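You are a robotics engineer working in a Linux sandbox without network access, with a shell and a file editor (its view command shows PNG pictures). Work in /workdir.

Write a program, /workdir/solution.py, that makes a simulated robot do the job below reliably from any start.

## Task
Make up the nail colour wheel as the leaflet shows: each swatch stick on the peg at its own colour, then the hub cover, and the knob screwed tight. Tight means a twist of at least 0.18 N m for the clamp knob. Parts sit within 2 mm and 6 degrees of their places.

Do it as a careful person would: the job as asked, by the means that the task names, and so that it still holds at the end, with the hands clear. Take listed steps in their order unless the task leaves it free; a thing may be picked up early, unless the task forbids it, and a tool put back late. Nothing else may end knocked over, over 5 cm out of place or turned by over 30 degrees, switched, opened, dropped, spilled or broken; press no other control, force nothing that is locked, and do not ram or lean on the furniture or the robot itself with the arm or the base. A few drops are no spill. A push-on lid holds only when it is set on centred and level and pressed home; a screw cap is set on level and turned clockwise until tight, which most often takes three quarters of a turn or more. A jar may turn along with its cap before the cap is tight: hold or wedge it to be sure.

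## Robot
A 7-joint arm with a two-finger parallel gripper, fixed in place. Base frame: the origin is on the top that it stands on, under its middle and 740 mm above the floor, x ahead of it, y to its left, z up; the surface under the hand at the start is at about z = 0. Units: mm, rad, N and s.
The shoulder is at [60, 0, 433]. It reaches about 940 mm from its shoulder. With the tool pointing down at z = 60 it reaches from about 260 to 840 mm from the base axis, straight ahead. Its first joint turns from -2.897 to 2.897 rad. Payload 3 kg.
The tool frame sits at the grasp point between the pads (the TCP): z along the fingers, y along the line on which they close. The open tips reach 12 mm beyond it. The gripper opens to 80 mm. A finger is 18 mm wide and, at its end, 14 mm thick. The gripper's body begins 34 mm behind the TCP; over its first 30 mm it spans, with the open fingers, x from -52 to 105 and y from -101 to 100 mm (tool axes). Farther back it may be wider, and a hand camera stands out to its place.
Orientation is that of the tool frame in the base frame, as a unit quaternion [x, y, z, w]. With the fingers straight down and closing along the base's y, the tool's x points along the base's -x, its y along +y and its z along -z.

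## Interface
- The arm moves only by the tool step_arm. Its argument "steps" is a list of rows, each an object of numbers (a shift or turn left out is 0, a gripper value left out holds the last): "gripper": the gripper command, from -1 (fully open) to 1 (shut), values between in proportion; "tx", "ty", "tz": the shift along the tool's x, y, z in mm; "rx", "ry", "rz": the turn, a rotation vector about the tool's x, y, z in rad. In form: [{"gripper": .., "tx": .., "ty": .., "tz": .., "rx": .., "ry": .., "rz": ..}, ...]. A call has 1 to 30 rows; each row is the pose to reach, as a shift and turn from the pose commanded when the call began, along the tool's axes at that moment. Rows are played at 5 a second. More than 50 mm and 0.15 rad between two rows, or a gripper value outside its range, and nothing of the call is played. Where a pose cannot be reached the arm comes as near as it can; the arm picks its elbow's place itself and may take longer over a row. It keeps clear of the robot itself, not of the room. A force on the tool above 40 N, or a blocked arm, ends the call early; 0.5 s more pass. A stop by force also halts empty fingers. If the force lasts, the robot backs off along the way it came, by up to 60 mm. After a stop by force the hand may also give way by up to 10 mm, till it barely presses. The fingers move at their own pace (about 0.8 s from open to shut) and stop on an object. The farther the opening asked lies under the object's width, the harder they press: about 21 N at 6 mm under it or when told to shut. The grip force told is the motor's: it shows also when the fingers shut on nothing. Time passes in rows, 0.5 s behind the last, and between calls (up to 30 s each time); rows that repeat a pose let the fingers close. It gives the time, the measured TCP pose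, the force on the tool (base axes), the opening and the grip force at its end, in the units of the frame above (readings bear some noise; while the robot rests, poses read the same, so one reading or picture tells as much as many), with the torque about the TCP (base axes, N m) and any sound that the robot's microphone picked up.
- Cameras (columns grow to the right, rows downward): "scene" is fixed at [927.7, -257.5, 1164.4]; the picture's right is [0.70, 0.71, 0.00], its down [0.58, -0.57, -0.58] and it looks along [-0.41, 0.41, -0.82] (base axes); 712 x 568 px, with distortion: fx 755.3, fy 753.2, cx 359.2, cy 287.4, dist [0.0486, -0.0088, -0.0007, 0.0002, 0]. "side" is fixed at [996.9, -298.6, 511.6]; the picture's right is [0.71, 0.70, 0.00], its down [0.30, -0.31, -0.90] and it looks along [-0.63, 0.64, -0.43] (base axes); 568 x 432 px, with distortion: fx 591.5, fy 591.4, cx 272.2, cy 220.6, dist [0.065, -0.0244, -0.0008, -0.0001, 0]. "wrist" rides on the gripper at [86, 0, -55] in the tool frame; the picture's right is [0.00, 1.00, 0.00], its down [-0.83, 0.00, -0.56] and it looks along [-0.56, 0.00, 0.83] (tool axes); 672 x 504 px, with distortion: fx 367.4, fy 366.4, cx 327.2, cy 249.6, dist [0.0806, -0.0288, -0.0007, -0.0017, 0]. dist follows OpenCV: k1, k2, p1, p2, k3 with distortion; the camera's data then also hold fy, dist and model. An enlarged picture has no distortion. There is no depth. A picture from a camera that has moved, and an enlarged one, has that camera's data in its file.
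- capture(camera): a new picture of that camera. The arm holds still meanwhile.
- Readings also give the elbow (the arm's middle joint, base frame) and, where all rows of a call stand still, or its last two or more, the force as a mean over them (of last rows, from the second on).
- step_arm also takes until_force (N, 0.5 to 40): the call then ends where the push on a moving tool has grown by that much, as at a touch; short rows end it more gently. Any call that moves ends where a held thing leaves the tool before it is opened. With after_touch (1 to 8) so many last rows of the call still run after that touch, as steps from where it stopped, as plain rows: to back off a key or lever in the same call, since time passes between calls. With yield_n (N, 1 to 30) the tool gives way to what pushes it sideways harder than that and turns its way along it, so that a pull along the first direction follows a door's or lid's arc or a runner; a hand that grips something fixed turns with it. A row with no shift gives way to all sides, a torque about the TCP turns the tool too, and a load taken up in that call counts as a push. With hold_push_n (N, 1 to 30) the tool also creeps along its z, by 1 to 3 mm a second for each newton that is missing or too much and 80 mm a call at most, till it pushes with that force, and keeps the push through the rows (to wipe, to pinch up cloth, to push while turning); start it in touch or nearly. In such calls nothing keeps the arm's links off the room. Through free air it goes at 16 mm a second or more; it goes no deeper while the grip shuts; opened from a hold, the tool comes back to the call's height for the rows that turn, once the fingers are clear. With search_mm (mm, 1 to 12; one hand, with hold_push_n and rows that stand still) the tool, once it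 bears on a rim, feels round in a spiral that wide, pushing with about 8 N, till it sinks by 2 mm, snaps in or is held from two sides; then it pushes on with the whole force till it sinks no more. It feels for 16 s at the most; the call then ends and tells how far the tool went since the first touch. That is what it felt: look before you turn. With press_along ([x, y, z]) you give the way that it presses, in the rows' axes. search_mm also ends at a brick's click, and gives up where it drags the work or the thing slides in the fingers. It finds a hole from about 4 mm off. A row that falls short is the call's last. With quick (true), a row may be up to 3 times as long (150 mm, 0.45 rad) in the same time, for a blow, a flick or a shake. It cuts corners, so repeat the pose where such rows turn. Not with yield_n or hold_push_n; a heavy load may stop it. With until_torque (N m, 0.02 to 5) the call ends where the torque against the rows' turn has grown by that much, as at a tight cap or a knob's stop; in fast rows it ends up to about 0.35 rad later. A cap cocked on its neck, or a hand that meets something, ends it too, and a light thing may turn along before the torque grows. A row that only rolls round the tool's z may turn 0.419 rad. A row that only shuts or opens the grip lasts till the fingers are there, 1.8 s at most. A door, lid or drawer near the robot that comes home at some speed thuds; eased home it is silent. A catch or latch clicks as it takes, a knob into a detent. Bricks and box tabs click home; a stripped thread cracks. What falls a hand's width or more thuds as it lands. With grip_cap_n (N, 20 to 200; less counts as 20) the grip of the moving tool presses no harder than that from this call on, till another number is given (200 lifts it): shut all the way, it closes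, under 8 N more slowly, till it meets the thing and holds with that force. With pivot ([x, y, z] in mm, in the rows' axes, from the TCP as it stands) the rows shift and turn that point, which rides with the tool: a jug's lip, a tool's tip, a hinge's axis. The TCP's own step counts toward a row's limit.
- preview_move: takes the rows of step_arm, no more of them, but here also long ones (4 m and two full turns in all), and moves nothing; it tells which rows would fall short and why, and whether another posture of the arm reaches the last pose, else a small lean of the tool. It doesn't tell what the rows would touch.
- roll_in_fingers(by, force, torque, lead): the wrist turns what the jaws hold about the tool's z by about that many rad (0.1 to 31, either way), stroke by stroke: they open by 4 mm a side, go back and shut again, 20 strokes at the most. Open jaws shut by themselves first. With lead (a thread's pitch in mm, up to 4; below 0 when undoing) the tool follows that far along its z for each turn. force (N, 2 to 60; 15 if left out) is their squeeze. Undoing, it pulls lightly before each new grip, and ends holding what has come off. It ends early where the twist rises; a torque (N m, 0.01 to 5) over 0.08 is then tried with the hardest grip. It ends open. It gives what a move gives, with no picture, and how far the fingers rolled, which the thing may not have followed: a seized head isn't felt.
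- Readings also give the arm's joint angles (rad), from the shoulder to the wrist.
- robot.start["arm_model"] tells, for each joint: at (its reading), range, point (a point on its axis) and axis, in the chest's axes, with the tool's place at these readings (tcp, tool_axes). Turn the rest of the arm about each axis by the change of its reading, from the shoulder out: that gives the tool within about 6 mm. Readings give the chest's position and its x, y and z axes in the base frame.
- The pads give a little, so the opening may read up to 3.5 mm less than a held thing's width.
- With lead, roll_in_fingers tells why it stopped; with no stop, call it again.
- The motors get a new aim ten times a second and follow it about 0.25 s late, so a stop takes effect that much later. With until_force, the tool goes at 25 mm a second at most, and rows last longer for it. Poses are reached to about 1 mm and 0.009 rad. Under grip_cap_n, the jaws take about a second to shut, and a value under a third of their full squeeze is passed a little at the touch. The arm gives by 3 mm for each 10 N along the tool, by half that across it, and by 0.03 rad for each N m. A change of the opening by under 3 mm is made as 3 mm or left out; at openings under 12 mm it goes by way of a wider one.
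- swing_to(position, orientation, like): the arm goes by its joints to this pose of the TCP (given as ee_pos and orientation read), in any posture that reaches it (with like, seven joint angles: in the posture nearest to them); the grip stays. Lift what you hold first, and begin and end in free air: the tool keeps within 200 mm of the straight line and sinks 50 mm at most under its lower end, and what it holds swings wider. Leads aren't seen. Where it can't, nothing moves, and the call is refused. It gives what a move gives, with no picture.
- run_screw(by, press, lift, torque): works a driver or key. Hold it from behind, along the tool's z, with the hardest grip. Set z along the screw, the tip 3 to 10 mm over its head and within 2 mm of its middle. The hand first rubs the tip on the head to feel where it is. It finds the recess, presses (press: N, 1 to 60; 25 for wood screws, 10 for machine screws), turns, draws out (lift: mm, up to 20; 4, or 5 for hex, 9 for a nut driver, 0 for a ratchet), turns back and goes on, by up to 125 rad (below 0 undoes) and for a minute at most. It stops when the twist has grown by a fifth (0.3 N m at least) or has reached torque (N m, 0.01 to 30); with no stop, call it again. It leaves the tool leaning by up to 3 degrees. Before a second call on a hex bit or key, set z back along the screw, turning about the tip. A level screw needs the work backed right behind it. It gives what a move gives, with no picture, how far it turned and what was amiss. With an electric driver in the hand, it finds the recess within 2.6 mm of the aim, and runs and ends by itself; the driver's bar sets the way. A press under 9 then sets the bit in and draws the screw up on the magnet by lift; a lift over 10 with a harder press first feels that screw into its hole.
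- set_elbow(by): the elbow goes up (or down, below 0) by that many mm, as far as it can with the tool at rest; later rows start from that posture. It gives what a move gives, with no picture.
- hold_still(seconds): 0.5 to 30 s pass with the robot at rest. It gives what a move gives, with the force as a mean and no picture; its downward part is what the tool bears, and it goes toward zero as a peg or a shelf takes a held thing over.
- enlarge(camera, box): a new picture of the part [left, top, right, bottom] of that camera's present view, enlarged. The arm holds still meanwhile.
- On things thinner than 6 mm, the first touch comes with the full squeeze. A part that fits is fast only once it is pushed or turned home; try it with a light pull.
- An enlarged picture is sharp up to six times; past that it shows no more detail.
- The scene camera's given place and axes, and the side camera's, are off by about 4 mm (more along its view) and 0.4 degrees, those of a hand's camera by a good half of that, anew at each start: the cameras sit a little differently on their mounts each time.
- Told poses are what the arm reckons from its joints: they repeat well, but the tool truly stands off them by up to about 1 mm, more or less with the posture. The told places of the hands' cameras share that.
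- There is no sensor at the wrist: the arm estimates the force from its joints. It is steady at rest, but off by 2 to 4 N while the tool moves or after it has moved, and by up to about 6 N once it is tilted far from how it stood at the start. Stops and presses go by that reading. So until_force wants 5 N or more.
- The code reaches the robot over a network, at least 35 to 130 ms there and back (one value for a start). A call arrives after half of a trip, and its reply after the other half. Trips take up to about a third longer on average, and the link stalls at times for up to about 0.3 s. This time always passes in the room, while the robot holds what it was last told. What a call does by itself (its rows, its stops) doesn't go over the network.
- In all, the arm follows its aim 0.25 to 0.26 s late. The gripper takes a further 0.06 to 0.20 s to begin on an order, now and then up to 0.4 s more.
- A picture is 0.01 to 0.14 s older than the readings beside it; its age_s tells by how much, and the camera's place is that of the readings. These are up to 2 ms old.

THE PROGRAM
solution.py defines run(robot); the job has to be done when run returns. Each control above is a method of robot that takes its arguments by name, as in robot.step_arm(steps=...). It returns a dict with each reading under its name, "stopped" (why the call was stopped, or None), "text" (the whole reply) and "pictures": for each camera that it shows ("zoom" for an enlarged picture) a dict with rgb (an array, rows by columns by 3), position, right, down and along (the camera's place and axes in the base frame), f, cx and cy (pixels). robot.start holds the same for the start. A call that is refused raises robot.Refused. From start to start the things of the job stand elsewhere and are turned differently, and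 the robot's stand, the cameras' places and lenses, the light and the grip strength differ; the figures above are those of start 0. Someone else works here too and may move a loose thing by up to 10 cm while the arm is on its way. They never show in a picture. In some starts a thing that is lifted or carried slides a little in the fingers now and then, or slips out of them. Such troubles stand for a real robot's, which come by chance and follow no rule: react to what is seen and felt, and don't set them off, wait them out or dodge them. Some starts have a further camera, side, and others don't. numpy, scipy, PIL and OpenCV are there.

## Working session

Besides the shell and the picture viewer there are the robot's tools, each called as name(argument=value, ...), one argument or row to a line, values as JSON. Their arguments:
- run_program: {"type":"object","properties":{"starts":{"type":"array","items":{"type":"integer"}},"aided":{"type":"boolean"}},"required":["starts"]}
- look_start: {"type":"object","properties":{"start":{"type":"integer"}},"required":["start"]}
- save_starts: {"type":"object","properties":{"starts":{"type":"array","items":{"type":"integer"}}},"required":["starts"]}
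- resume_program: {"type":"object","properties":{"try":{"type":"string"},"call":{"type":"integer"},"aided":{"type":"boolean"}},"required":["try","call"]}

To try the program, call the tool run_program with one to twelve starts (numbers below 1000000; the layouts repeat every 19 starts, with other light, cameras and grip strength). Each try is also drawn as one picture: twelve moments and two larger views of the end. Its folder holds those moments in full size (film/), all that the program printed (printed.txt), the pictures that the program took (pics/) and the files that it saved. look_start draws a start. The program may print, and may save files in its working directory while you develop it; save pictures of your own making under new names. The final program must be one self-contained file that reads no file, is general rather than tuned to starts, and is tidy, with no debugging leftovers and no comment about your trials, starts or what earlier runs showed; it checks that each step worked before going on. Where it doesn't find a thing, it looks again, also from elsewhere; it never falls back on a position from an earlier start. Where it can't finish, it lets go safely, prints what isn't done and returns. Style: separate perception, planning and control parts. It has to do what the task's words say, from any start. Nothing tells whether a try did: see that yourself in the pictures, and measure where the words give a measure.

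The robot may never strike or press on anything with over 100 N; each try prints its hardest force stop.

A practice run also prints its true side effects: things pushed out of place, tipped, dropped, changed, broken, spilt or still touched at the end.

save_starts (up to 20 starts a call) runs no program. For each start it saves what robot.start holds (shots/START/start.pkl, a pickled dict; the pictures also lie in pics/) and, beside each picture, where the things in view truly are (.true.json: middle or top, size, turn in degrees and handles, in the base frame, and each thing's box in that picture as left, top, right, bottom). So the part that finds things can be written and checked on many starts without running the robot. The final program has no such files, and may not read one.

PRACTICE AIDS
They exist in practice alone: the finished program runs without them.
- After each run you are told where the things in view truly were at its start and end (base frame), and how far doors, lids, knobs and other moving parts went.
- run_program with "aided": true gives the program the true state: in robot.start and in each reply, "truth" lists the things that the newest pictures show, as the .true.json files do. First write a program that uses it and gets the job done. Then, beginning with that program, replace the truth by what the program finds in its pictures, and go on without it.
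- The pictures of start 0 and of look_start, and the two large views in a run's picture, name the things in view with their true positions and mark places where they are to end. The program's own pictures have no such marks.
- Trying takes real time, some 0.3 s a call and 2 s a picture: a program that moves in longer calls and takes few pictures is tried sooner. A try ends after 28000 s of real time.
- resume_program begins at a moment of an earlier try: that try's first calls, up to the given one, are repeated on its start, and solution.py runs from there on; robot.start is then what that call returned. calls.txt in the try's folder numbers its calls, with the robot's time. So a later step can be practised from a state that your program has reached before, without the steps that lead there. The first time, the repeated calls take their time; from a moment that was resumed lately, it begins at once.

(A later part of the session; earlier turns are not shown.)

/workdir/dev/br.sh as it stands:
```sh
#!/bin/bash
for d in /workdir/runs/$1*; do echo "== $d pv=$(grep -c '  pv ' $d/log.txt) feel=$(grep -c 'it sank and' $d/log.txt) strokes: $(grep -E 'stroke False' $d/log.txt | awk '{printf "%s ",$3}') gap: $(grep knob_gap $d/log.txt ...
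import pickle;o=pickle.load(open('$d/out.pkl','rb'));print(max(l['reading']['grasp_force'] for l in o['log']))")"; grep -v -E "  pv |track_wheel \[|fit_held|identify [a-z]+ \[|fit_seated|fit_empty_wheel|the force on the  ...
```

run_program(
  starts=[27,58,68,71,60,61,62,63,64,65,66,67],
  aided=true,
)

```text
start 27: the program ran to its end; ended at 844 s after 517 calls; force stops 0; side effects: none; picture: runs/041_start27/film.png
truly, at the start (base frame, mm): colour wheel base middle [430.0, 320.0, 30.0], turned 23.0 degrees; swatch stick middle [223.0, 211.0, 34.0], turned 178.0 degrees; swatch stick middle [636.0, 302.0, 34.0], turned -11.0 degrees; swatch stick middle [226.0, 325.0, 34.0], turned 178.0 degrees; swatch stick middle [222.0, 173.0, 34.0], turned 178.0 degrees; swatch stick middle [651.0, 376.0, 34.0], turned -11.0 degrees; swatch stick middle [621.0, 227.0, 34.0], turned -11.0 degrees; swatch stick middle [225.0, 287.0, 34.0], turned 178.0 degrees; swatch stick middle [613.0, 190.0, 34.0], turned -11.0 degrees; swatch stick middle [227.0, 363.0, 34.0], turned 178.0 degrees; swatch stick middle [643.0, 339.0, 34.0], turned -11.0 degrees; swatch stick middle [224.0, 249.0, 34.0], turned 178.0 degrees; swatch stick middle [628.0, 265.0, 34.0], turned -11.0 degrees; hub cover middle [109.0, 272.0, 31.0], turned 178.0 degrees; clamp knob middle [741.0, 241.0, 31.0], turned 169.0 degrees; colour wheel leaflet middle [517.0, 576.0, 133.0], turned 1.0 degrees
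truly, at the end (base frame, mm): colour wheel base middle [428.0, 312.0, 30.0], turned 21.0 degrees; swatch stick middle [404.0, 378.0, 24.0], turned 111.0 degrees; swatch stick middle [439.0, 381.0, 24.0], turned 80.0 degrees; swatch stick middle [472.0, 366.0, 24.0], turned 50.0 degrees; swatch stick middle [493.0, 337.0, 24.0], turned 20.0 degrees; swatch stick middle [497.0, 301.0, 24.0], turned -9.0 degrees; swatch stick middle [482.0, 268.0, 24.0], turned -39.0 degrees; swatch stick middle [453.0, 247.0, 24.0], turned -69.0 degrees; swatch stick middle [416.0, 244.0, 24.0], turned -99.0 degrees; swatch stick middle [383.0, 258.0, 24.0], turned -130.0 degrees; swatch stick middle [362.0, 287.0, 24.0], turned -159.0 degrees; swatch stick middle [359.0, 324.0, 24.0], turned 171.0 degrees; swatch stick middle [374.0, 357.0, 24.0], turned 141.0 degrees; hub cover middle [427.0, 312.0, 35.0], turned -29.0 degrees; clamp knob middle [428.0, 312.0, 56.0], turned 142.0 degrees; colour wheel leaflet middle [517.0, 576.0, 133.0], turned 1.0 degrees
277 brown: it did not go down into its seat
515 the knob bore a twist of 0.22 N m
517 the wheel is made up

start 58: the program ran to its end; ended at 1048 s after 620 calls; force stops 1, the hardest at 54 N; side effects: none; picture: runs/041_start58/film.png
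truly, at the start (base frame, mm): colour wheel base middle [326.0, -100.0, 30.0], turned -67.0 degrees; swatch stick middle [418.0, 106.0, 34.0], turned 67.0 degrees; swatch stick middle [180.0, -254.0, 34.0], turned -141.0 degrees; swatch stick middle [523.0, 62.0, 34.0], turned 67.0 degrees; swatch stick middle [383.0, 121.0, 34.0], turned 67.0 degrees; swatch stick middle [228.0, -313.0, 34.0], turned -141.0 degrees; swatch stick middle [132.0, -195.0, 34.0], turned -141.0 degrees; swatch stick middle [488.0, 77.0, 34.0], turned 67.0 degrees; swatch stick middle [108.0, -166.0, 34.0], turned -141.0 degrees; swatch stick middle [558.0, 48.0, 34.0], turned 67.0 degrees; swatch stick middle [204.0, -283.0, 34.0], turned -141.0 degrees; swatch stick middle [453.0, 92.0, 34.0], turned 67.0 degrees; swatch stick middle [156.0, -225.0, 34.0], turned -141.0 degrees; hub cover middle [515.0, 191.0, 31.0], turned 67.0 degrees; clamp knob middle [67.0, -297.0, 31.0], turned 39.0 degrees; colour wheel parts board middle [491.0, 133.0, 16.0], turned -113.0 degrees
truly, at the end (base frame, mm): colour wheel base middle [318.0, -109.0, 30.0], turned -73.0 degrees; swatch stick middle [385.0, -88.0, 24.0], turned 17.0 degrees; swatch stick middle [386.0, -124.0, 24.0], turned -13.0 degrees; swatch stick middle [369.0, -156.0, 24.0], turned -43.0 degrees; swatch stick middle [339.0, -175.0, 24.0], turned -73.0 degrees; swatch stick middle [303.0, -177.0, 24.0], turned -103.0 degrees; swatch stick middle [271.0, -160.0, 24.0], turned -133.0 degrees; swatch stick middle [252.0, -130.0, 24.0], turned -163.0 degrees; swatch stick middle [250.0, -94.0, 24.0], turned 167.0 degrees; swatch stick middle [267.0, -62.0, 24.0], turned 137.0 degrees; swatch stick middle [297.0, -42.0, 24.0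], turned 107.0 degrees; swatch stick middle [333.0, -41.0, 24.0], turned 77.0 degrees; swatch stick middle [365.0, -58.0, 24.0], turned 47.0 degrees; hub cover middle [318.0, -108.0, 35.0], turned 20.0 degrees; clamp knob middle [318.0, -109.0, 56.0], turned 59.0 degrees; colour wheel leaflet middle [456.0, -328.0, 133.0], turned -128.0 degrees
193 blue: it did not go down into its seat
202 blue: it did not go down into its seat
285 pink: it has to be laid down and taken at another slant
432 white: it did not go down into its seat
440 white: it did not go down into its seat
618 the knob bore a twist of 0.30 N m
620 the wheel is made up

start 68: the program ran to its end; ended at 788 s after 504 calls; force stops 0; side effects: none; picture: runs/041_start68/film.png
truly, at the start (base frame, mm): colour wheel base middle [441.0, 276.0, 30.0], turned 169.0 degrees; swatch stick middle [223.0, 209.0, 34.0], turned -170.0 degrees; swatch stick middle [643.0, 280.0, 34.0], turned 2.0 degrees; swatch stick middle [202.0, 321.0, 34.0], turned -170.0 degrees; swatch stick middle [230.0, 171.0, 34.0], turned -170.0 degrees; swatch stick middle [641.0, 356.0, 34.0], turned 2.0 degrees; swatch stick middle [645.0, 204.0, 34.0], turned 2.0 degrees; swatch stick middle [209.0, 284.0, 34.0], turned -170.0 degrees; swatch stick middle [646.0, 166.0, 34.0], turned 2.0 degrees; swatch stick middle [195.0, 358.0, 34.0], turned -170.0 degrees; swatch stick middle [642.0, 318.0, 34.0], turned 2.0 degrees; swatch stick middle [216.0, 246.0, 34.0], turned -170.0 degrees; swatch stick middle [644.0, 242.0, 34.0], turned 2.0 degrees; hub cover middle [99.0, 244.0, 31.0], turned -170.0 degrees; clamp knob middle [759.0, 244.0, 31.0], turned -178.0 degrees; colour wheel parts board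 middle [697.0, 263.0, 16.0], turned 2.0 degrees
truly, at the end (base frame, mm): colour wheel base middle [439.0, 277.0, 30.0], turned 164.0 degrees; swatch stick middle [420.0, 210.0, 24.0], turned -106.0 degrees; swatch stick middle [389.0, 229.0, 24.0], turned -136.0 degrees; swatch stick middle [372.0, 261.0, 24.0], turned -167.0 degrees; swatch stick middle [373.0, 297.0, 24.0], turned 164.0 degrees; swatch stick middle [391.0, 327.0, 24.0], turned 133.0 degrees; swatch stick middle [423.0, 345.0, 24.0], turned 103.0 degrees; swatch stick middle [459.0, 344.0, 24.0], turned 73.0 degrees; swatch stick middle [489.0, 325.0, 24.0], turned 43.0 degrees; swatch stick middle [507.0, 293.0, 24.0], turned 14.0 degrees; swatch stick middle [506.0, 257.0, 24.0], turned -17.0 degrees; swatch stick middle [487.0, 226.0, 24.0], turned -47.0 degrees; swatch stick middle [456.0, 209.0, 24.0], turned -77.0 degrees; hub cover middle [439.0, 277.0, 35.0], turned 141.0 degrees; clamp knob middle [439.0, 277.0, 56.0], turned 142.0 degrees; colour wheel leaflet middle [446.0, 541.0, 133.0], turned 9.0 degrees
502 the knob bore a twist of 0.24 N m
504 the wheel is made up

start 71: the program ran to its end; ended at 812 s after 514 calls; force stops 0; side effects: none; picture: runs/041_start71/film.png
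truly, at the start (base frame, mm): colour wheel base middle [434.0, 265.0, 30.0], turned 75.0 degrees; swatch stick middle [229.0, 187.0, 34.0], turned 178.0 degrees; swatch stick middle [675.0, 217.0, 34.0], turned 2.0 degrees; swatch stick middle [233.0, 301.0, 34.0], turned 178.0 degrees; swatch stick middle [227.0, 149.0, 34.0], turned 178.0 degrees; swatch stick middle [673.0, 293.0, 34.0], turned 2.0 degrees; swatch stick middle [677.0, 141.0, 34.0], turned 2.0 degrees; swatch stick middle [231.0, 263.0, 34.0], turned 178.0 degrees; swatch stick middle [678.0, 103.0, 34.0], turned 2.0 degrees; swatch stick middle [234.0, 339.0, 34.0], turned 178.0 degrees; swatch stick middle [674.0, 255.0, 34.0], turned 2.0 degrees; swatch stick middle [230.0, 225.0, 34.0], turned 178.0 degrees; swatch stick middle [676.0, 179.0, 34.0], turned 2.0 degrees; hub cover middle [116.0, 248.0, 31.0], turned 178.0 degrees; clamp knob middle [791.0, 181.0, 31.0], turned -178.0 degrees; colour wheel parts board middle [178.0, 246.0, 16.0], turned -2.0 degrees
truly, at the end (base frame, mm): colour wheel base middle [433.0, 264.0, 30.0], turned 73.0 degrees; swatch stick middle [366.0, 285.0, 24.0], turned 162.0 degrees; swatch stick middle [385.0, 315.0, 24.0], turned 133.0 degrees; swatch stick middle [418.0, 332.0, 24.0], turned 103.0 degrees; swatch stick middle [453.0, 331.0, 24.0], turned 73.0 degrees; swatch stick middle [484.0, 311.0, 24.0], turned 43.0 degrees; swatch stick middle [501.0, 279.0, 24.0], turned 13.0 degrees; swatch stick middle [500.0, 243.0, 24.0], turned -17.0 degrees; swatch stick middle [480.0, 212.0, 24.0], turned -47.0 degrees; swatch stick middle [448.0, 195.0, 24.0], turned -77.0 degrees; swatch stick middle [412.0, 197.0, 24.0], turned -107.0 degrees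; swatch stick middle [381.0, 216.0, 24.0], turned -137.0 degrees; swatch stick middle [365.0, 249.0, 24.0], turned -167.0 degrees; hub cover middle [433.0, 263.0, 35.0], turned 135.0 degrees; clamp knob middle [433.0, 264.0, 56.0], turned 152.0 degrees; colour wheel leaflet middle [530.0, 509.0, 133.0], turned -2.0 degrees
512 the knob bore a twist of 0.40 N m
514 the wheel is made up

start 60: the program ran to its end; ended at 777 s after 508 calls; force stops 0; side effects: none; picture: runs/041_start60/film.png
truly, at the start (base frame, mm): colour wheel base middle [432.0, 299.0, 30.0], turned 8.0 degrees; swatch stick middle [210.0, 240.0, 34.0], turned 174.0 degrees; swatch stick middle [643.0, 290.0, 34.0], turned 6.0 degrees; swatch stick middle [221.0, 353.0, 34.0], turned 174.0 degrees; swatch stick middle [206.0, 202.0, 34.0], turned 174.0 degrees; swatch stick middle [636.0, 366.0, 34.0], turned 6.0 degrees; swatch stick middle [651.0, 215.0, 34.0], turned 6.0 degrees; swatch stick middle [218.0, 315.0, 34.0], turned 174.0 degrees; swatch stick middle [655.0, 177.0, 34.0], turned 6.0 degrees; swatch stick middle [225.0, 391.0, 34.0], turned 174.0 degrees; swatch stick middle [640.0, 328.0, 34.0], turned 6.0 degrees; swatch stick middle [214.0, 277.0, 34.0], turned 174.0 degrees; swatch stick middle [647.0, 253.0, 34.0], turned 6.0 degrees; hub cover middle [101.0, 308.0, 31.0], turned 174.0 degrees; clamp knob middle [762.0, 264.0, 31.0], turned -174.0 degrees; colour wheel parts board middle [698.0, 277.0, 16.0], turned 6.0 degrees
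truly, at the end (base frame, mm): colour wheel base middle [434.0, 301.0, 30.0], turned 2.0 degrees; swatch stick middle [432.0, 371.0, 24.0], turned 92.0 degrees; swatch stick middle [467.0, 363.0, 24.0], turned 62.0 degrees; swatch stick middle [493.0, 338.0, 24.0], turned 32.0 degrees; swatch stick middle [504.0, 303.0, 24.0], turned 2.0 degrees; swatch stick middle [495.0, 268.0, 24.0], turned -28.0 degrees; swatch stick middle [471.0, 241.0, 24.0], turned -59.0 degrees; swatch stick middle [436.0, 231.0, 24.0], turned -89.0 degrees; swatch stick middle [401.0, 240.0, 24.0], turned -119.0 degrees; swatch stick middle [374.0, 264.0, 24.0], turned -149.0 degrees; swatch stick middle [365.0, 299.0, 24.0], turned -178.0 degrees; swatch stick middle [373.0, 334.0, 24.0], turned 151.0 degrees; swatch stick middle [398.0, 361.0, 24.0], turned 122.0 degrees; hub cover middle [434.0, 301.0, 35.0], turned -25.0 degrees; clamp knob middle [434.0, 301.0, 56.0], turned 151.0 degrees; colour wheel leaflet middle [470.0, 569.0, 133.0], turned 2.0 degrees
506 the knob bore a twist of 0.32 N m
508 the wheel is made up

start 61: the program ran to its end; ended at 779 s after 504 calls; force stops 0; side effects: none; picture: runs/041_start61/film.png
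truly, at the start (base frame, mm): colour wheel base middle [440.0, 283.0, 30.0], turned 137.0 degrees; swatch stick middle [201.0, 240.0, 34.0], turned 174.0 degrees; swatch stick middle [649.0, 302.0, 34.0], turned 1.0 degrees; swatch stick middle [214.0, 353.0, 34.0], turned 174.0 degrees; swatch stick middle [197.0, 202.0, 34.0], turned 174.0 degrees; swatch stick middle [647.0, 378.0, 34.0], turned 1.0 degrees; swatch stick middle [650.0, 226.0, 34.0], turned 1.0 degrees; swatch stick middle [210.0, 315.0, 34.0], turned 174.0 degrees; swatch stick middle [650.0, 188.0, 34.0], turned 1.0 degrees; swatch stick middle [218.0, 391.0, 34.0], turned 174.0 degrees; swatch stick middle [648.0, 340.0, 34.0], turned 1.0 degrees; swatch stick middle [205.0, 278.0, 34.0], turned 174.0 degrees; swatch stick middle [649.0, 264.0, 34.0], turned 1.0 degrees; hub cover middle [93.0, 309.0, 31.0], turned 174.0 degrees; clamp knob middle [764.0, 265.0, 31.0], turned -179.0 degrees
truly, at the end (base frame, mm): colour wheel base middle [439.0, 288.0, 30.0], turned 126.0 degrees; swatch stick middle [382.0, 247.0, 24.0], turned -144.0 degrees; swatch stick middle [370.0, 280.0, 24.0], turned -174.0 degrees; swatch stick middle [375.0, 316.0, 24.0], turned 156.0 degrees; swatch stick middle [398.0, 345.0, 24.0], turned 126.0 degrees; swatch stick middle [432.0, 357.0, 24.0], turned 96.0 degrees; swatch stick middle [467.0, 352.0, 24.0], turned 66.0 degrees; swatch stick middle [496.0, 329.0, 24.0], turned 36.0 degrees; swatch stick middle [509.0, 296.0, 24.0], turned 6.0 degrees; swatch stick middle [503.0, 260.0, 24.0], turned -23.0 degrees; swatch stick middle [481.0, 231.0, 24.0], turned -54.0 degrees; swatch stick middle [447.0, 219.0, 24.0], turned -84.0 degrees; swatch stick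 middle [411.0, 224.0, 24.0], turned -114.0 degrees; hub cover middle [439.0, 287.0, 35.0], turned -34.0 degrees; clamp knob middle [439.0, 288.0, 56.0], turned 135.0 degrees; colour wheel leaflet middle [454.0, 572.0, 133.0], turned -2.0 degrees
502 the knob bore a twist of 0.22 N m
504 the wheel is made up

start 62: the program ran to its end; ended at 879 s after 556 calls; force stops 0; side effects: none; picture: runs/041_start62/film.png
truly, at the start (base frame, mm): colour wheel base middle [208.0, 517.0, 30.0], turned -126.0 degrees; swatch stick middle [163.0, 308.0, 34.0], turned -135.0 degrees; swatch stick middle [387.0, 638.0, 34.0], turned 40.0 degrees; swatch stick middle [82.0, 388.0, 34.0], turned -135.0 degrees; swatch stick middle [190.0, 281.0, 34.0], turned -135.0 degrees; swatch stick middle [338.0, 696.0, 34.0], turned 40.0 degrees; swatch stick middle [435.0, 580.0, 34.0], turned 40.0 degrees; swatch stick middle [109.0, 361.0, 34.0], turned -135.0 degrees; swatch stick middle [460.0, 550.0, 34.0], turned 40.0 degrees; swatch stick middle [55.0, 415.0, 34.0], turned -135.0 degrees; swatch stick middle [362.0, 667.0, 34.0], turned 40.0 degrees; swatch stick middle [136.0, 335.0, 34.0], turned -135.0 degrees; swatch stick middle [411.0, 609.0, 34.0], turned 40.0 degrees; hub cover middle [41.0, 266.0, 31.0], turned -135.0 degrees; clamp knob middle [500.0, 682.0, 31.0], turned -140.0 degrees; colour wheel leaflet middle [1.0, 643.0, 133.0], turned 37.0 degrees
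truly, at the end (base frame, mm): colour wheel base middle [208.0, 508.0, 30.0], turned -139.0 degrees; swatch stick middle [254.0, 455.0, 24.0], turned -49.0 degrees; swatch stick middle [222.0, 439.0, 24.0], turned -79.0 degrees; swatch stick middle [186.0, 442.0, 24.0], turned -109.0 degrees; swatch stick middle [156.0, 461.0, 24.0], turned -139.0 degrees; swatch stick middle [140.0, 494.0, 24.0], turned -169.0 degrees; swatch stick middle [142.0, 530.0, 24.0], turned 161.0 degrees; swatch stick middle [162.0, 560.0, 24.0], turned 131.0 degrees; swatch stick middle [195.0, 576.0, 24.0], turned 101.0 degrees; swatch stick middle [231.0, 574.0, 24.0], turned 71.0 degrees; swatch stick middle [261.0, 553.0, 24.0], turned 41.0 degrees; swatch stick middle [277.0, 521.0, 24.0], turned 11.0 degrees; swatch stick middle [275.0, 485.0, 24.0], turned -19.0 degrees; hub cover middle [208.0, 507.0, 35.0], turned -166.0 degrees; clamp knob middle [208.0, 508.0, 56.0], turned 118.0 degrees; colour wheel leaflet middle [1.0, 643.0, 133.0], turned 37.0 degrees
256 pink: the wheel was not seen where it had been
443 knob: it was not made out in the fingers
447 knob: it was not made out in the fingers
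453 knob: the arm did not get there: out of reach
543 tightening: the wheel was not seen where it had been
554 the knob bore a twist of 0.38 N m
556 the wheel is made up

start 63: the program ran to its end; ended at 833 s after 511 calls; force stops 0; side effects: none; picture: runs/041_start63/film.png
truly, at the start (base frame, mm): colour wheel base middle [415.0, 280.0, 30.0], turned 11.0 degrees; swatch stick middle [190.0, 207.0, 34.0], turned 170.0 degrees; swatch stick middle [661.0, 312.0, 34.0], turned -12.0 degrees; swatch stick middle [210.0, 319.0, 34.0], turned 170.0 degrees; swatch stick middle [184.0, 170.0, 34.0], turned 170.0 degrees; swatch stick middle [677.0, 387.0, 34.0], turned -12.0 degrees; swatch stick middle [644.0, 238.0, 34.0], turned -12.0 degrees; swatch stick middle [203.0, 282.0, 34.0], turned 170.0 degrees; swatch stick middle [636.0, 201.0, 34.0], turned -12.0 degrees; swatch stick middle [216.0, 357.0, 34.0], turned 170.0 degrees; swatch stick middle [669.0, 349.0, 34.0], turned -12.0 degrees; swatch stick middle [197.0, 244.0, 34.0], turned 170.0 degrees; swatch stick middle [653.0, 275.0, 34.0], turned -12.0 degrees; hub cover middle [87.0, 283.0, 31.0], turned 170.0 degrees; clamp knob middle [765.0, 250.0, 31.0], turned 168.0 degrees; colour wheel parts board middle [708.0, 282.0, 16.0], turned -12.0 degrees
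truly, at the end (base frame, mm): colour wheel base middle [412.0, 280.0, 30.0], turned 7.0 degrees; swatch stick middle [404.0, 349.0, 24.0], turned 97.0 degrees; swatch stick middle [440.0, 344.0, 24.0], turned 67.0 degrees; swatch stick middle [468.0, 322.0, 24.0], turned 37.0 degrees; swatch stick middle [482.0, 288.0, 24.0], turned 7.0 degrees; swatch stick middle [477.0, 252.0, 24.0], turned -23.0 degrees; swatch stick middle [455.0, 224.0, 24.0], turned -53.0 degrees; swatch stick middle [420.0, 210.0, 24.0], turned -83.0 degrees; swatch stick middle [384.0, 215.0, 24.0], turned -114.0 degrees; swatch stick middle [356.0, 237.0, 24.0], turned -144.0 degrees; swatch stick middle [343.0, 271.0, 24.0], turned -173.0 degrees; swatch stick middle [349.0, 307.0, 24.0], turned 157.0 degrees; swatch stick middle [370.0, 335.0, 24.0], turned 127.0 degrees; hub cover middle [412.0, 279.0, 35.0], turned -44.0 degrees; clamp knob middle [412.0, 280.0, 56.0], turned 136.0 degrees; colour wheel parts board middle [148.0, 272.0, 16.0], turned -10.0 degrees
509 the knob bore a twist of 0.22 N m
511 the wheel is made up

start 64: the program ran to its end; ended at 767 s after 508 calls; force stops 0; side effects: none; picture: runs/041_start64/film.png
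truly, at the start (base frame, mm): colour wheel base middle [398.0, 335.0, 30.0], turned -82.0 degrees; swatch stick middle [219.0, 248.0, 34.0], turned -168.0 degrees; swatch stick middle [576.0, 304.0, 34.0], turned 3.0 degrees; swatch stick middle [194.0, 359.0, 34.0], turned -168.0 degrees; swatch stick middle [227.0, 211.0, 34.0], turned -168.0 degrees; swatch stick middle [572.0, 380.0, 34.0], turned 3.0 degrees; swatch stick middle [580.0, 229.0, 34.0], turned 3.0 degrees; swatch stick middle [202.0, 322.0, 34.0], turned -168.0 degrees; swatch stick middle [582.0, 191.0, 34.0], turned 3.0 degrees; swatch stick middle [186.0, 396.0, 34.0], turned -168.0 degrees; swatch stick middle [574.0, 342.0, 34.0], turned 3.0 degrees; swatch stick middle [211.0, 285.0, 34.0], turned -168.0 degrees; swatch stick middle [578.0, 267.0, 34.0], turned 3.0 degrees; hub cover middle [94.0, 279.0, 31.0], turned -168.0 degrees; clamp knob middle [693.0, 272.0, 31.0], turned -177.0 degrees; colour wheel parts board middle [630.0, 288.0, 16.0], turned 3.0 degrees
truly, at the end (base frame, mm): colour wheel base middle [400.0, 331.0, 30.0], turned -84.0 degrees; swatch stick middle [470.0, 339.0, 24.0], turned 6.0 degrees; swatch stick middle [464.0, 302.0, 24.0], turned -24.0 degrees; swatch stick middle [441.0, 275.0, 24.0], turned -54.0 degrees; swatch stick middle [408.0, 261.0, 24.0], turned -84.0 degrees; swatch stick middle [372.0, 267.0, 24.0], turned -113.0 degrees; swatch stick middle [344.0, 289.0, 24.0], turned -144.0 degrees; swatch stick middle [331.0, 323.0, 24.0], turned -174.0 degrees; swatch stick middle [337.0, 359.0, 24.0], turned 156.0 degrees; swatch stick middle [359.0, 387.0, 24.0], turned 126.0 degrees; swatch stick middle [392.0, 400.0, 24.0], turned 96.0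 degrees; swatch stick middle [428.0, 394.0, 24.0], turned 66.0 degrees; swatch stick middle [456.0, 372.0, 24.0], turned 37.0 degrees; hub cover middle [400.0, 330.0, 35.0], turned -12.0 degrees; clamp knob middle [400.0, 331.0, 56.0], turned 156.0 degrees; colour wheel leaflet middle [455.0, 568.0, 133.0], turned 2.0 degrees
506 the knob bore a twist of 0.40 N m
508 the wheel is made up

start 65: the program ran to its end; ended at 995 s after 596 calls; force stops 0; side effects: none; picture: runs/041_start65/film.png
truly, at the start (base frame, mm): colour wheel base middle [430.0, 319.0, 30.0], turned 23.0 degrees; swatch stick middle [223.0, 211.0, 34.0], turned 178.0 degrees; swatch stick middle [636.0, 302.0, 34.0], turned -11.0 degrees; swatch stick middle [226.0, 325.0, 34.0], turned 178.0 degrees; swatch stick middle [222.0, 173.0, 34.0], turned 178.0 degrees; swatch stick middle [651.0, 376.0, 34.0], turned -11.0 degrees; swatch stick middle [621.0, 227.0, 34.0], turned -11.0 degrees; swatch stick middle [225.0, 287.0, 34.0], turned 178.0 degrees; swatch stick middle [613.0, 190.0, 34.0], turned -11.0 degrees; swatch stick middle [227.0, 363.0, 34.0], turned 178.0 degrees; swatch stick middle [643.0, 339.0, 34.0], turned -11.0 degrees; swatch stick middle [224.0, 249.0, 34.0], turned 178.0 degrees; swatch stick middle [628.0, 264.0, 34.0], turned -11.0 degrees; hub cover middle [109.0, 272.0, 31.0], turned 178.0 degrees; clamp knob middle [741.0, 240.0, 31.0], turned 169.0 degrees; colour wheel parts board middle [684.0, 272.0, 16.0], turned -11.0 degrees
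truly, at the end (base frame, mm): colour wheel base middle [422.0, 297.0, 30.0], turned 16.0 degrees; swatch stick middle [403.0, 364.0, 24.0], turned 106.0 degrees; swatch stick middle [439.0, 364.0, 24.0], turned 76.0 degrees; swatch stick middle [470.0, 347.0, 24.0], turned 46.0 degrees; swatch stick middle [489.0, 316.0, 24.0], turned 16.0 degrees; swatch stick middle [490.0, 280.0, 24.0], turned -14.0 degrees; swatch stick middle [472.0, 248.0, 24.0], turned -45.0 degrees; swatch stick middle [441.0, 229.0, 24.0], turned -74.0 degrees; swatch stick middle [405.0, 229.0, 24.0], turned -105.0 degrees; swatch stick middle [373.0, 247.0, 24.0], turned -134.0 degrees; swatch stick middle [354.0, 278.0, 24.0], turned -164.0 degrees; swatch stick middle [354.0, 314.0, 24.0], turned 165.0 degrees; swatch stick middle [372.0, 345.0, 24.0], turned 136.0 degrees; hub cover middle [421.0, 296.0, 35.0], turned -33.0 degrees; clamp knob middle [422.0, 297.0, 56.0], turned 142.0 degrees; colour wheel parts board middle [171.0, 270.0, 16.0], turned -2.0 degrees
144 green: it did not go down into its seat
153 green: it did not go down into its seat
190 green: it did not go down into its seat
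198 green: it did not go down into its seat
594 the knob bore a twist of 0.28 N m
596 the wheel is made up

start 66: the program ran to its end; ended at 768 s after 500 calls; force stops 0; side effects: none; picture: runs/041_start66/film.png
truly, at the start (base frame, mm): colour wheel base middle [197.0, 436.0, 30.0], turned -138.0 degrees; swatch stick middle [93.0, 282.0, 34.0], turned -142.0 degrees; swatch stick middle [326.0, 598.0, 34.0], turned 54.0 degrees; swatch stick middle [23.0, 372.0, 34.0], turned -142.0 degrees; swatch stick middle [117.0, 252.0, 34.0], turned -142.0 degrees; swatch stick middle [264.0, 643.0, 34.0], turned 54.0 degrees; swatch stick middle [387.0, 553.0, 34.0], turned 54.0 degrees; swatch stick middle [47.0, 342.0, 34.0], turned -142.0 degrees; swatch stick middle [418.0, 531.0, 34.0], turned 54.0 degrees; swatch stick middle [0.0, 402.0, 34.0], turned -142.0 degrees; swatch stick middle [295.0, 620.0, 34.0], turned 54.0 degrees; swatch stick middle [70.0, 312.0, 34.0], turned -142.0 degrees; swatch stick middle [356.0, 576.0, 34.0], turned 54.0 degrees; hub cover middle [-33.0, 256.0, 31.0], turned -142.0 degrees; clamp knob middle [425.0, 668.0, 31.0], turned -126.0 degrees
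truly, at the end (base frame, mm): colour wheel base middle [202.0, 433.0, 30.0], turned -139.0 degrees; swatch stick middle [248.0, 381.0, 24.0], turned -49.0 degrees; swatch stick middle [216.0, 365.0, 24.0], turned -78.0 degrees; swatch stick middle [180.0, 367.0, 24.0], turned -109.0 degrees; swatch stick middle [149.0, 388.0, 24.0], turned -140.0 degrees; swatch stick middle [134.0, 420.0, 24.0], turned -169.0 degrees; swatch stick middle [136.0, 456.0, 24.0], turned 161.0 degrees; swatch stick middle [156.0, 486.0, 24.0], turned 131.0 degrees; swatch stick middle [189.0, 502.0, 24.0], turned 100.0 degrees; swatch stick middle [225.0, 500.0, 24.0], turned 71.0 degrees; swatch stick middle [255.0, 480.0, 24.0], turned 41.0 degrees; swatch stick middle [271.0, 447.0, 24.0], turned 11.0 degrees; swatch stick middle [268.0, 411.0, 24.0], turned -19.0 degrees; hub cover middle [202.0, 433.0, 35.0], turned -149.0 degrees; clamp knob middle [202.0, 433.0, 56.0], turned -166.0 degrees; colour wheel parts board middle [16.0, 294.0, 16.0], turned 38.0 degrees
498 the knob bore a twist of 0.31 N m
500 the wheel is made up

start 67: the program ran to its end; ended at 840 s after 513 calls; force stops 1, the hardest at 42 N; side effects: none; picture: runs/041_start67/film.png
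truly, at the start (base frame, mm): colour wheel base middle [485.0, 268.0, 30.0], turned -73.0 degrees; swatch stick middle [269.0, 199.0, 34.0], turned 178.0 degrees; swatch stick middle [694.0, 212.0, 34.0], turned 16.0 degrees; swatch stick middle [273.0, 313.0, 34.0], turned 178.0 degrees; swatch stick middle [267.0, 161.0, 34.0], turned 178.0 degrees; swatch stick middle [673.0, 284.0, 34.0], turned 16.0 degrees; swatch stick middle [716.0, 139.0, 34.0], turned 16.0 degrees; swatch stick middle [272.0, 275.0, 34.0], turned 178.0 degrees; swatch stick middle [727.0, 102.0, 34.0], turned 16.0 degrees; swatch stick middle [275.0, 351.0, 34.0], turned 178.0 degrees; swatch stick middle [684.0, 248.0, 34.0], turned 16.0 degrees; swatch stick middle [270.0, 237.0, 34.0], turned 178.0 degrees; swatch stick middle [705.0, 175.0, 34.0], turned 16.0 degrees; hub cover middle [156.0, 260.0, 31.0], turned 178.0 degrees; clamp knob middle [816.0, 207.0, 31.0], turned -164.0 degrees; colour wheel parts board middle [751.0, 208.0, 16.0], turned 16.0 degrees
truly, at the end (base frame, mm): colour wheel base middle [483.0, 259.0, 30.0], turned -77.0 degrees; swatch stick middle [552.0, 275.0, 24.0], turned 14.0 degrees; swatch stick middle [550.0, 239.0, 24.0], turned -16.0 degrees; swatch stick middle [532.0, 209.0, 24.0], turned -47.0 degrees; swatch stick middle [500.0, 191.0, 24.0], turned -77.0 degrees; swatch stick middle [463.0, 192.0, 24.0], turned -107.0 degrees; swatch stick middle [433.0, 211.0, 24.0], turned -137.0 degrees; swatch stick middle [416.0, 243.0, 24.0], turned -167.0 degrees; swatch stick middle [417.0, 279.0, 24.0], turned 163.0 degrees; swatch stick middle [436.0, 310.0, 24.0], turned 133.0 degrees; swatch stick middle [467.0, 327.0, 24.0], turned 103.0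 degrees; swatch stick middle [503.0, 326.0, 24.0], turned 73.0 degrees; swatch stick middle [534.0, 307.0, 24.0], turned 43.0 degrees; hub cover middle [483.0, 259.0, 35.0], turned 3.0 degrees; clamp knob middle [483.0, 259.0, 56.0], turned 106.0 degrees; colour wheel leaflet middle [428.0, 517.0, 133.0], turned 0.0 degrees
511 the knob bore a twist of 0.34 N m
513 the wheel is made up
```

```bash
cd /workdir; dev/br.sh 041 170
```

```text
== /workdir/runs/041_start27 pv=0 feel=4 strokes: 0.08 0.31 0.28  gap: -0.41 -0.64 -0.54 -0.71  grip 39.5
>> 277 brown: it did not go down into its seat
   miss 314 [-3.2  1.1  6.7] [ 0.1 -0.  -0.4] [372.6 293.5  28.6] 2.8 [0.353, 0.747, 0.194, 2.349, -1.143, 0.126, -1.932]
   miss 500 [-0.4  0.2  3. ] [ 0.  0. -0.] [426.8 312.7  60.6] 2.88 [0.106, 0.749, 0.447, 2.258, -1.03, 0.349, -2.145]
   miss 507 [-0.5 -0.6  3.5] [0.1 0.  0.1] [427.2 312.8  59.3] 2.88 [0.094, 0.759, 0.457, 2.253, -1.047, 0.356, -2.133]
   miss 512 [ 1.5 -0.1  2.7] [ 0.1 -0.3 -0.4] [429.1 311.1  60.4] 1.68 [0.291, 0.695, 0.279, 2.29, -0.784, 0.244, -1.119]
   miss 514 [-0.5 -0.9  2.4] [-0.2 -0.   0. ] [428.2 311.7  58. ] 2.88 [0.082, 0.766, 0.464, 2.248, -1.065, 0.365, -2.121]
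== /workdir/runs/041_start58 pv=0 feel=4 strokes: 0.18 0.3 0.41  gap: -0.48 -0.59 -0.62 -0.58  grip 37.8
>> 193 blue: it did not go down into its seat
   miss 200 [2.6 0.4 0.7] [-1.  -0.4  0.2] [ 289.  -151.1   35.6] -1.63 [-0.476, 0.646, 0.108, 2.578, 1.845, 0.031, -0.01]
   miss 201 [ 2.1 -2.4  2.3] [ 0.3  0.2 -0.3] [ 288.3 -147.7   45.7] -1.64 [-0.511, 0.606, 0.15, 2.618, 1.763, 0.016, 0.07]
>> 202 blue: it did not go down into its seat
  221 identify_askew blue [505.8  26.   35.7] [ 1.7  1.2 67.2] q=0.92 end:1.00 hol:1.00 nai:1.00 roo:1.00 sid:0.75
>> 285 pink: it has to be laid down and taken at another slant
  304 identify_askew pink [508.2  26.6  35.7] [ 2.2  1.4 66.8] q=0.92 end:1.00 hol:1.00 nai:1.00 roo:1.00 sid:0.75
   [382 644s swing_to] [370.3, -119.3, 433.4] F=[-2.1, -2.0, -1.2] T=[0.14, -0.18, 0.05] w=14.0   | 
   miss 431 [-0.9  4.2  2.4] [-0.2 -0.  -1.7] [363.3 -45.   33.6] 1.09 [-0.049, 0.667, -0.161, 2.779, -0.339, -0.302, -0.817]
>> 432 white: it did not go down into its seat
   [439 753s step_arm] [368.1, -48.8, 33.6] F=[1.2, -2.0, -2.0] T=[0.19, -0.34, 0.06] w=9.0 row 5: the force on the tool passed its limit at 54 N (the readings are from a
>> 440 white: it did not go down into its seat
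  456 identify_askew white [543.1  11.4  35.1] [ 1.6  0.4 67.5] q=0.89 end:1.00 hol:1.00 nai:1.00 roo:0.70 sid:0.75
   miss 546 [-1.3 -1.7  0.3] [ 0.2 -0.3 -3.5] [ 325.5 -101.6   69.5] -1.31 [-2.416, 1.721, 0.958, 2.824, -2.201, 1.541, 2.08]
   miss 552 [-0.3 -0.4  0.1] [-0.2  0.2 -3.4] [ 324.8 -102.3   69. ] -1.31 [-2.433, 1.724, 0.949, 2.826, -2.204, 1.532, 2.075]
   miss 558 [-0.8 -0.8  0.2] [-0.2 -0.  -3.3] [ 323.7 -103.3   68.2] -1.32 [-2.435, 1.721, 0.948, 2.827, -2.21, 1.532, 2.08]
   miss 564 [-0.4 -0.5 -0.3] [ 0.   0.1 -3.2] [ 322.9 -103.7   67.9] -1.31 [-2.436, 1.721, 0.946, 2.826, -2.208, 1.532, 2.082]
   miss 570 [-0.6 -0.7 -0.4] [-0.   0.2 -3. ] [ 321.7 -104.5   67.2] -1.31 [-2.449, 1.724, 0.941, 2.827, -2.215, 1.532, 2.079]
   miss 576 [-0.2 -0.6  0.1] [ 0.  -0.  -3.3] [ 320.9 -104.8   65.8] -1.31 [-2.449, 1.724, 0.937, 2.827, -2.22, 1.534, 2.079]
   miss 582 [-0.7 -0.9  0.2] [-0.   0.4 -2.9] [ 319.9 -106.    64.7] -1.31 [-2.461, 1.724, 0.93, 2.826, -2.222, 1.529, 2.077]
   miss 588 [-0.7 -0.6  0.2] [-0. -0. -3.] [ 319.1 -106.9   64. ] -1.32 [-2.463, 1.726, 0.929, 2.827, -2.227, 1.534, 2.079]
   miss 603 [-0.1 -0.   2.6] [0.1 0.1 0.1] [ 318.4 -107.8   60.5] 2.88 [-1.74, 0.869, 0.812, 2.719, -1.943, 0.634, -1.609]
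   miss 608 [ 0.7 -0.7  2.8] [ 0.2  0.2 -0.7] [ 318.3 -109.1   60.4] 1.69 [-1.859, 0.967, 0.878, 2.733, -1.963, 0.752, -0.476]
   miss 615 [-0.1 -0.4  2.8] [ 0.1 -0.1 -0.9] [ 318.1 -108.2   59.8] 1.67 [-1.803, 0.922, 0.846, 2.726, -1.95, 0.698, -0.44]
== /workdir/runs/041_start60 pv=0 feel=5 strokes: 0.25 0.34 0.38  gap: -0.4 -0.39 -0.45 -0.63  grip 25.3
   miss 491 [ 0.6 -0.9  2.5] [-0.3  0.4  0.8] [436.1 300.4  60. ] 2.89 [0.166, 0.719, 0.363, 2.272, -0.946, 0.298, -2.176]
   miss 496 [1.3 0.6 2.6] [ 0.1 -0.3 -0.3] [436.  298.4  60.7] 1.69 [0.363, 0.67, 0.199, 2.318, -0.618, 0.202, -1.236]
   miss 503 [-0.2  0.5  2.9] [-0.  -0.3 -0.7] [435.2 300.   59.4] 1.68 [0.346, 0.679, 0.215, 2.309, -0.667, 0.211, -1.203]
== /workdir/runs/041_start61 pv=0 feel=4 strokes: 0.15 0.22 0.29  gap: -0.45 -0.46 -0.44 -0.43  grip 45.6
   miss 487 [ 0.5 -0.1  2.6] [ 0.2 -0.1 -0.2] [440.8 284.7  60.1] 2.88 [0.033, 0.745, 0.447, 2.276, -1.045, 0.34, -2.136]
   miss 494 [-0.1 -0.7  3.7] [-0.2  0.1  0.1] [439.9 286.3  58.9] 2.89 [0.037, 0.75, 0.45, 2.271, -1.07, 0.349, -2.108]
   miss 499 [0.8 0.1 2.4] [ 0.1  0.  -0.3] [439.4 286.5  60.9] 1.69 [0.243, 0.684, 0.272, 2.309, -0.812, 0.239, -1.087]
   miss 501 [-0.6 -0.1  2.6] [ 0.2 -0.1 -0.1] [438.8 286.4  58.3] 2.89 [0.021, 0.757, 0.463, 2.271, -1.08, 0.351, -2.114]
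== /workdir/runs/041_start62 pv=0 feel=2 strokes: 0.21 0.43 0.5  gap: -0.44 -0.48 -0.48 -0.5  grip 33.5
   miss 250 [2.9 8.9 5.8] [ 0.2  0.1 -2.5] [177.4 566.   30.4] 0.63 [1.236, 0.866, 0.103, 1.96, -0.276, 0.333, -0.463]
  254 track_wheel None
  256 find_wheel [-0.3 -6.8 -0.1] [0.  0.  2.1]
>> 256 pink: the wheel was not seen where it had been
  266 identify_askew pink [191.3 539.5  24.9] [  0.4  -0.1 116.3] q=0.90 end:0.80 hol:0.64 nai:1.00 roo:1.00 sid:0.97
>> 443 knob: it was not made out in the fingers
>> 447 knob: it was not made out in the fingers
   miss 450 [12.7 22.1 -1.7] [ 0. -0.  0.] [483.8 664.   99.2] 1.03 [1.012, 1.45, 0.014, 0.538, -0.084, 1.196, -0.988]
   miss 453 [13.5 21.1 -1.3] [-0.1 -0.2  0.2] [485.1 663.7  98.9] 1.03 [1.018, 1.463, -0.012, 0.517, -0.051, 1.204, -0.997]
>> 453 knob: the arm did not get there: out of reach
   miss 533 [-0.1 -0.1  4.1] [-0.  -0.1  0.6] [206.7 506.7  58.6] 2.88 [0.86, 0.766, 0.335, 2.143, -0.742, 0.346, -2.349]
   miss 540 [-0.6  1.2  3.9] [-0.2  0.   0.5] [208.2 505.9  58.9] 2.88 [0.831, 0.773, 0.358, 2.14, -0.78, 0.36, -2.323]
  541 track_wheel None
  543 track_wheel None
  543 find_wheel [ 0.8  1.4 -0.4] [  0.    0.  -12.9]
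>> 543 tightening: the wheel was not seen where it had been
   miss 551 [ 1.2 -0.5  2.9] [-0.  -0.1 -0.7] [209.9 507.5  60.2] 1.68 [1.148, 0.712, 0.098, 2.183, -0.25, 0.257, -1.517]
   miss 553 [-1.  -0.8  3.3] [-0.2 -0.2  0.7] [208.7 507.   56.9] 2.89 [0.923, 0.756, 0.278, 2.149, -0.644, 0.321, -2.41]
== /workdir/runs/041_start63 pv=0 feel=2 strokes: 0.13 0.11 0.19 0.36  gap: -0.37 -0.48 -0.45 -0.38  grip 38.5
   miss 487 [ 0.5 -0.4  2.7] [ 0.1 -0.1  0.5] [414.1 279.5  60.3] 2.88 [0.138, 0.688, 0.353, 2.353, -1.03, 0.255, -2.115]
   miss 494 [ 0.1 -0.6  2.9] [-0.1 -0.1 -0.2] [414.  279.1  60. ] 2.89 [0.124, 0.693, 0.365, 2.349, -1.066, 0.267, -2.093]
   miss 499 [ 2.7 -0.2  2.1] [-0.  -0.1 -0. ] [415.9 276.8  61.2] 1.69 [0.333, 0.642, 0.188, 2.393, -0.763, 0.161, -1.114]
   miss 501 [-1.2 -2.2  1.7] [-0.2 -0.1  0.1] [413.9 278.3  59.5] 2.89 [0.103, 0.7, 0.382, 2.346, -1.08, 0.279, -2.08]
   miss 506 [1.3 0.3 2.1] [ 0.  -0.  -0.8] [414.6 278.1  60.6] 1.68 [0.318, 0.646, 0.202, 2.388, -0.803, 0.168, -1.089]
== /workdir/runs/041_start64 pv=0 feel=0 strokes: 0.42 0.36 0.43  gap: -0.57 -0.36 -0.38 -0.43  grip 26.5
   miss 491 [ 0.1 -0.1  3.8] [ 0.  -0.2 -0.1] [399.9 330.4  58.8] 2.88 [0.508, 0.663, 0.161, 2.337, -0.583, 0.178, -2.447]
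   miss 496 [1.4 0.2 2.2] [ 0.2 -0.  -0.5] [401.3 329.1  61.3] 1.69 [0.703, 0.637, 0.035, 2.374, -0.159, 0.129, -1.578]
   miss 498 [-0.5 -0.7  3. ] [ 0.  -0.2  0.4] [400.5 329.5  58.3] 2.89 [0.485, 0.667, 0.175, 2.334, -0.621, 0.185, -2.41]
   miss 503 [ 1.  -0.3  2.5] [ 0.1 -0.1 -0.4] [401.2 329.   60.9] 1.68 [0.681, 0.639, 0.049, 2.37, -0.202, 0.134, -1.539]
== /workdir/runs/041_start65 pv=2 feel=1 strokes: 0.31 0.23 0.3  gap: -0.59 -0.61 -0.64 -0.36  grip 24.7
   miss 142 [ 2.1 -1.8  0.1] [-0.5 -0.4  1.6] [488.3 342.6  33.9] -0.27 [1.037, 0.852, -0.278, 2.049, 0.653, 0.319, -0.155]
   miss 143 [2.2 3.7 3. ] [-0.   0.1 -0.6] [484.9 345.2  42.8] -0.3 [1.051, 0.826, -0.288, 2.066, 0.642, 0.332, -0.147]
>> 144 green: it did not go down into its seat
   miss 151 [ 3.9 -6.1 -0. ] [-0.4 -0.2  0.2] [485.6 337.2  33.5] -0.28 [0.988, 0.834, -0.237, 2.073, 0.634, 0.291, -0.182]
   miss 152 [-0.4 -4.1  2.8] [-0.1 -0.  -0. ] [487.6 333.6  42.7] -0.27 [0.993, 0.81, -0.25, 2.089, 0.621, 0.302, -0.183]
>> 153 green: it did not go down into its seat
  172 identify_askew green [263.8 323.5  35.4] [ -0.1  -1.1 178.6] q=0.93 end:0.90 hol:1.00 nai:1.00 roo:1.00 sid:0.82
   miss 188 [ 2.2 -4.   0.3] [-0.7 -0.6  1.5] [486.5 331.5  33.5] -0.3 [0.901, 0.815, -0.171, 2.098, 0.49, 0.255, -0.031]
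   miss 189 [ 1.8 -2.7  2.9] [ 0.1  0.5 -0. ] [485.7 328.4  42.6] -0.32 [0.909, 0.787, -0.185, 2.115, 0.482, 0.274, -0.026]
>> 190 green: it did not go down into its seat
   miss 197 [ 3.8 -8.3  0.4] [-0.5 -0.4  1.7] [484.9 321.2  33.9] -0.32 [0.892, 0.805, -0.173, 2.128, 0.45, 0.234, 0.024]
>> 198 green: it did not go down into its seat
  217 identify_askew green [262.7 322.7  34.8] [  0.2  -7.4 178.7] q=0.98 end:1.00 hol:1.00 nai:1.00 roo:0.90 sid:0.97
   miss 579 [-0.6 -0.1  3.9] [ 0.  -0.3 -0.2] [421.  297.7  59. ] 2.89 [0.26, 0.686, 0.284, 2.321, -0.86, 0.237, -2.248]
   miss 584 [ 2.4 -0.1  3.3] [ 0.  -0.1 -0.5] [423.7 295.8  60.1] 1.69 [0.473, 0.648, 0.12, 2.367, -0.494, 0.15, -1.323]
   miss 586 [-1.5 -1.9  2. ] [-0.   0.2 -0.3] [421.6 296.9  58.1] 2.89 [0.232, 0.696, 0.304, 2.316, -0.911, 0.244, -2.208]
   miss 591 [ 1.8 -0.5  3.3] [-0.1 -0.1 -0.2] [423.4 296.   59.8] 1.68 [0.442, 0.651, 0.14, 2.36, -0.553, 0.159, -1.272]
   miss 593 [-0.7 -1.3  2.5] [ 0.1  0.1 -0. ] [422.2 296.9  57.3] 2.88 [0.202, 0.707, 0.328, 2.307, -0.949, 0.258, -2.18]
== /workdir/runs/041_start66 pv=1 feel=0 strokes: 0.36 0.24 0.33  gap: -0.51 -0.67 -0.44 -0.43  grip 31.6
   miss 483 [0.  0.5 3.2] [-0.3  0.2  0.2] [202.6 433.3  59.2] 2.89 [0.873, 0.663, 0.232, 2.361, -0.85, 0.194, -2.239]
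   miss 490 [ 0.4 -0.4  3.8] [-0.1 -0.2 -0.2] [202.7 434.3  58.6] 2.89 [0.848, 0.67, 0.255, 2.354, -0.869, 0.209, -2.231]
   miss 497 [0.1 0.  4.1] [-0.2  0.1 -0.1] [202.5 433.4  58.6] 2.88 [0.826, 0.675, 0.272, 2.351, -0.916, 0.22, -2.196]
== /workdir/runs/041_start67 pv=0 feel=4 strokes: 0.35 0.36 0.31  gap: -0.61 -0.72 -0.73 -0.71  grip 38.5
   [85 167s step_arm] [540.0, 251.7, 31.3] F=[-1.6, -0.3, 2.1] T=[0.1, -0.15, -0.21] w=8.8 row 5: the force on the tool passed its limit at 42 N (the readings are from af
   miss 496 [0.8 0.1 2.8] [0.  0.1 0. ] [484.  258.5  59.7] 2.88 [0.045, 0.74, 0.372, 2.231, -0.888, 0.318, -2.243]
   miss 503 [-0.2 -0.4  3.5] [-0.5 -0.2  0.5] [482.3 258.8  58.6] 2.88 [0.033, 0.745, 0.384, 2.229, -0.92, 0.33, -2.21]
   miss 508 [-0.2 -0.4  3.5] [ 0.3 -0.2 -0.5] [483.1 259.3  59.7] 1.68 [0.243, 0.693, 0.208, 2.267, -0.604, 0.227, -1.248]
== /workdir/runs/041_start68 pv=0 feel=2 strokes: 0.28 0.18 0.25  gap: -0.5 -0.54 -0.55 -0.56  grip 38.6
   miss 487 [0.1 0.1 3.7] [ 0.3  0.1 -0. ] [442.1 275.3  58.8] 2.88 [0.045, 0.731, 0.415, 2.29, -1.042, 0.314, -2.129]
   miss 494 [0.1 0.2 4. ] [-0.1  0.2  0.2] [440.3 276.5  58.6] 2.88 [0.042, 0.735, 0.422, 2.288, -1.066, 0.323, -2.103]
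   miss 501 [-0.  -0.3  3.8] [-0.3 -0.2  0.2] [439.5 277.   58.9] 2.88 [0.024, 0.74, 0.44, 2.286, -1.073, 0.337, -2.103]
== /workdir/runs/041_start71 pv=0 feel=5 strokes: 0.32 0.38 0.49  gap: -0.48 -0.52 -0.39 -0.54  grip 34.5
   miss 497 [-0.2 -0.5  3.3] [ 0.2 -0.2  0.4] [432.9 263.2  59.2] 2.89 [-0.007, 0.726, 0.44, 2.321, -1.124, 0.318, -2.058]
   miss 504 [ 0.5 -0.2  4.7] [ 0.2 -0.4  0.5] [434.2 262.9  58.1] 2.88 [-0.024, 0.737, 0.454, 2.316, -1.115, 0.332, -2.07]
   miss 511 [-0.8 -0.   3.9] [0.  0.1 0.2] [431.9 262.9  58.8] 2.89 [-0.023, 0.733, 0.454, 2.321, -1.14, 0.326, -2.053]
```

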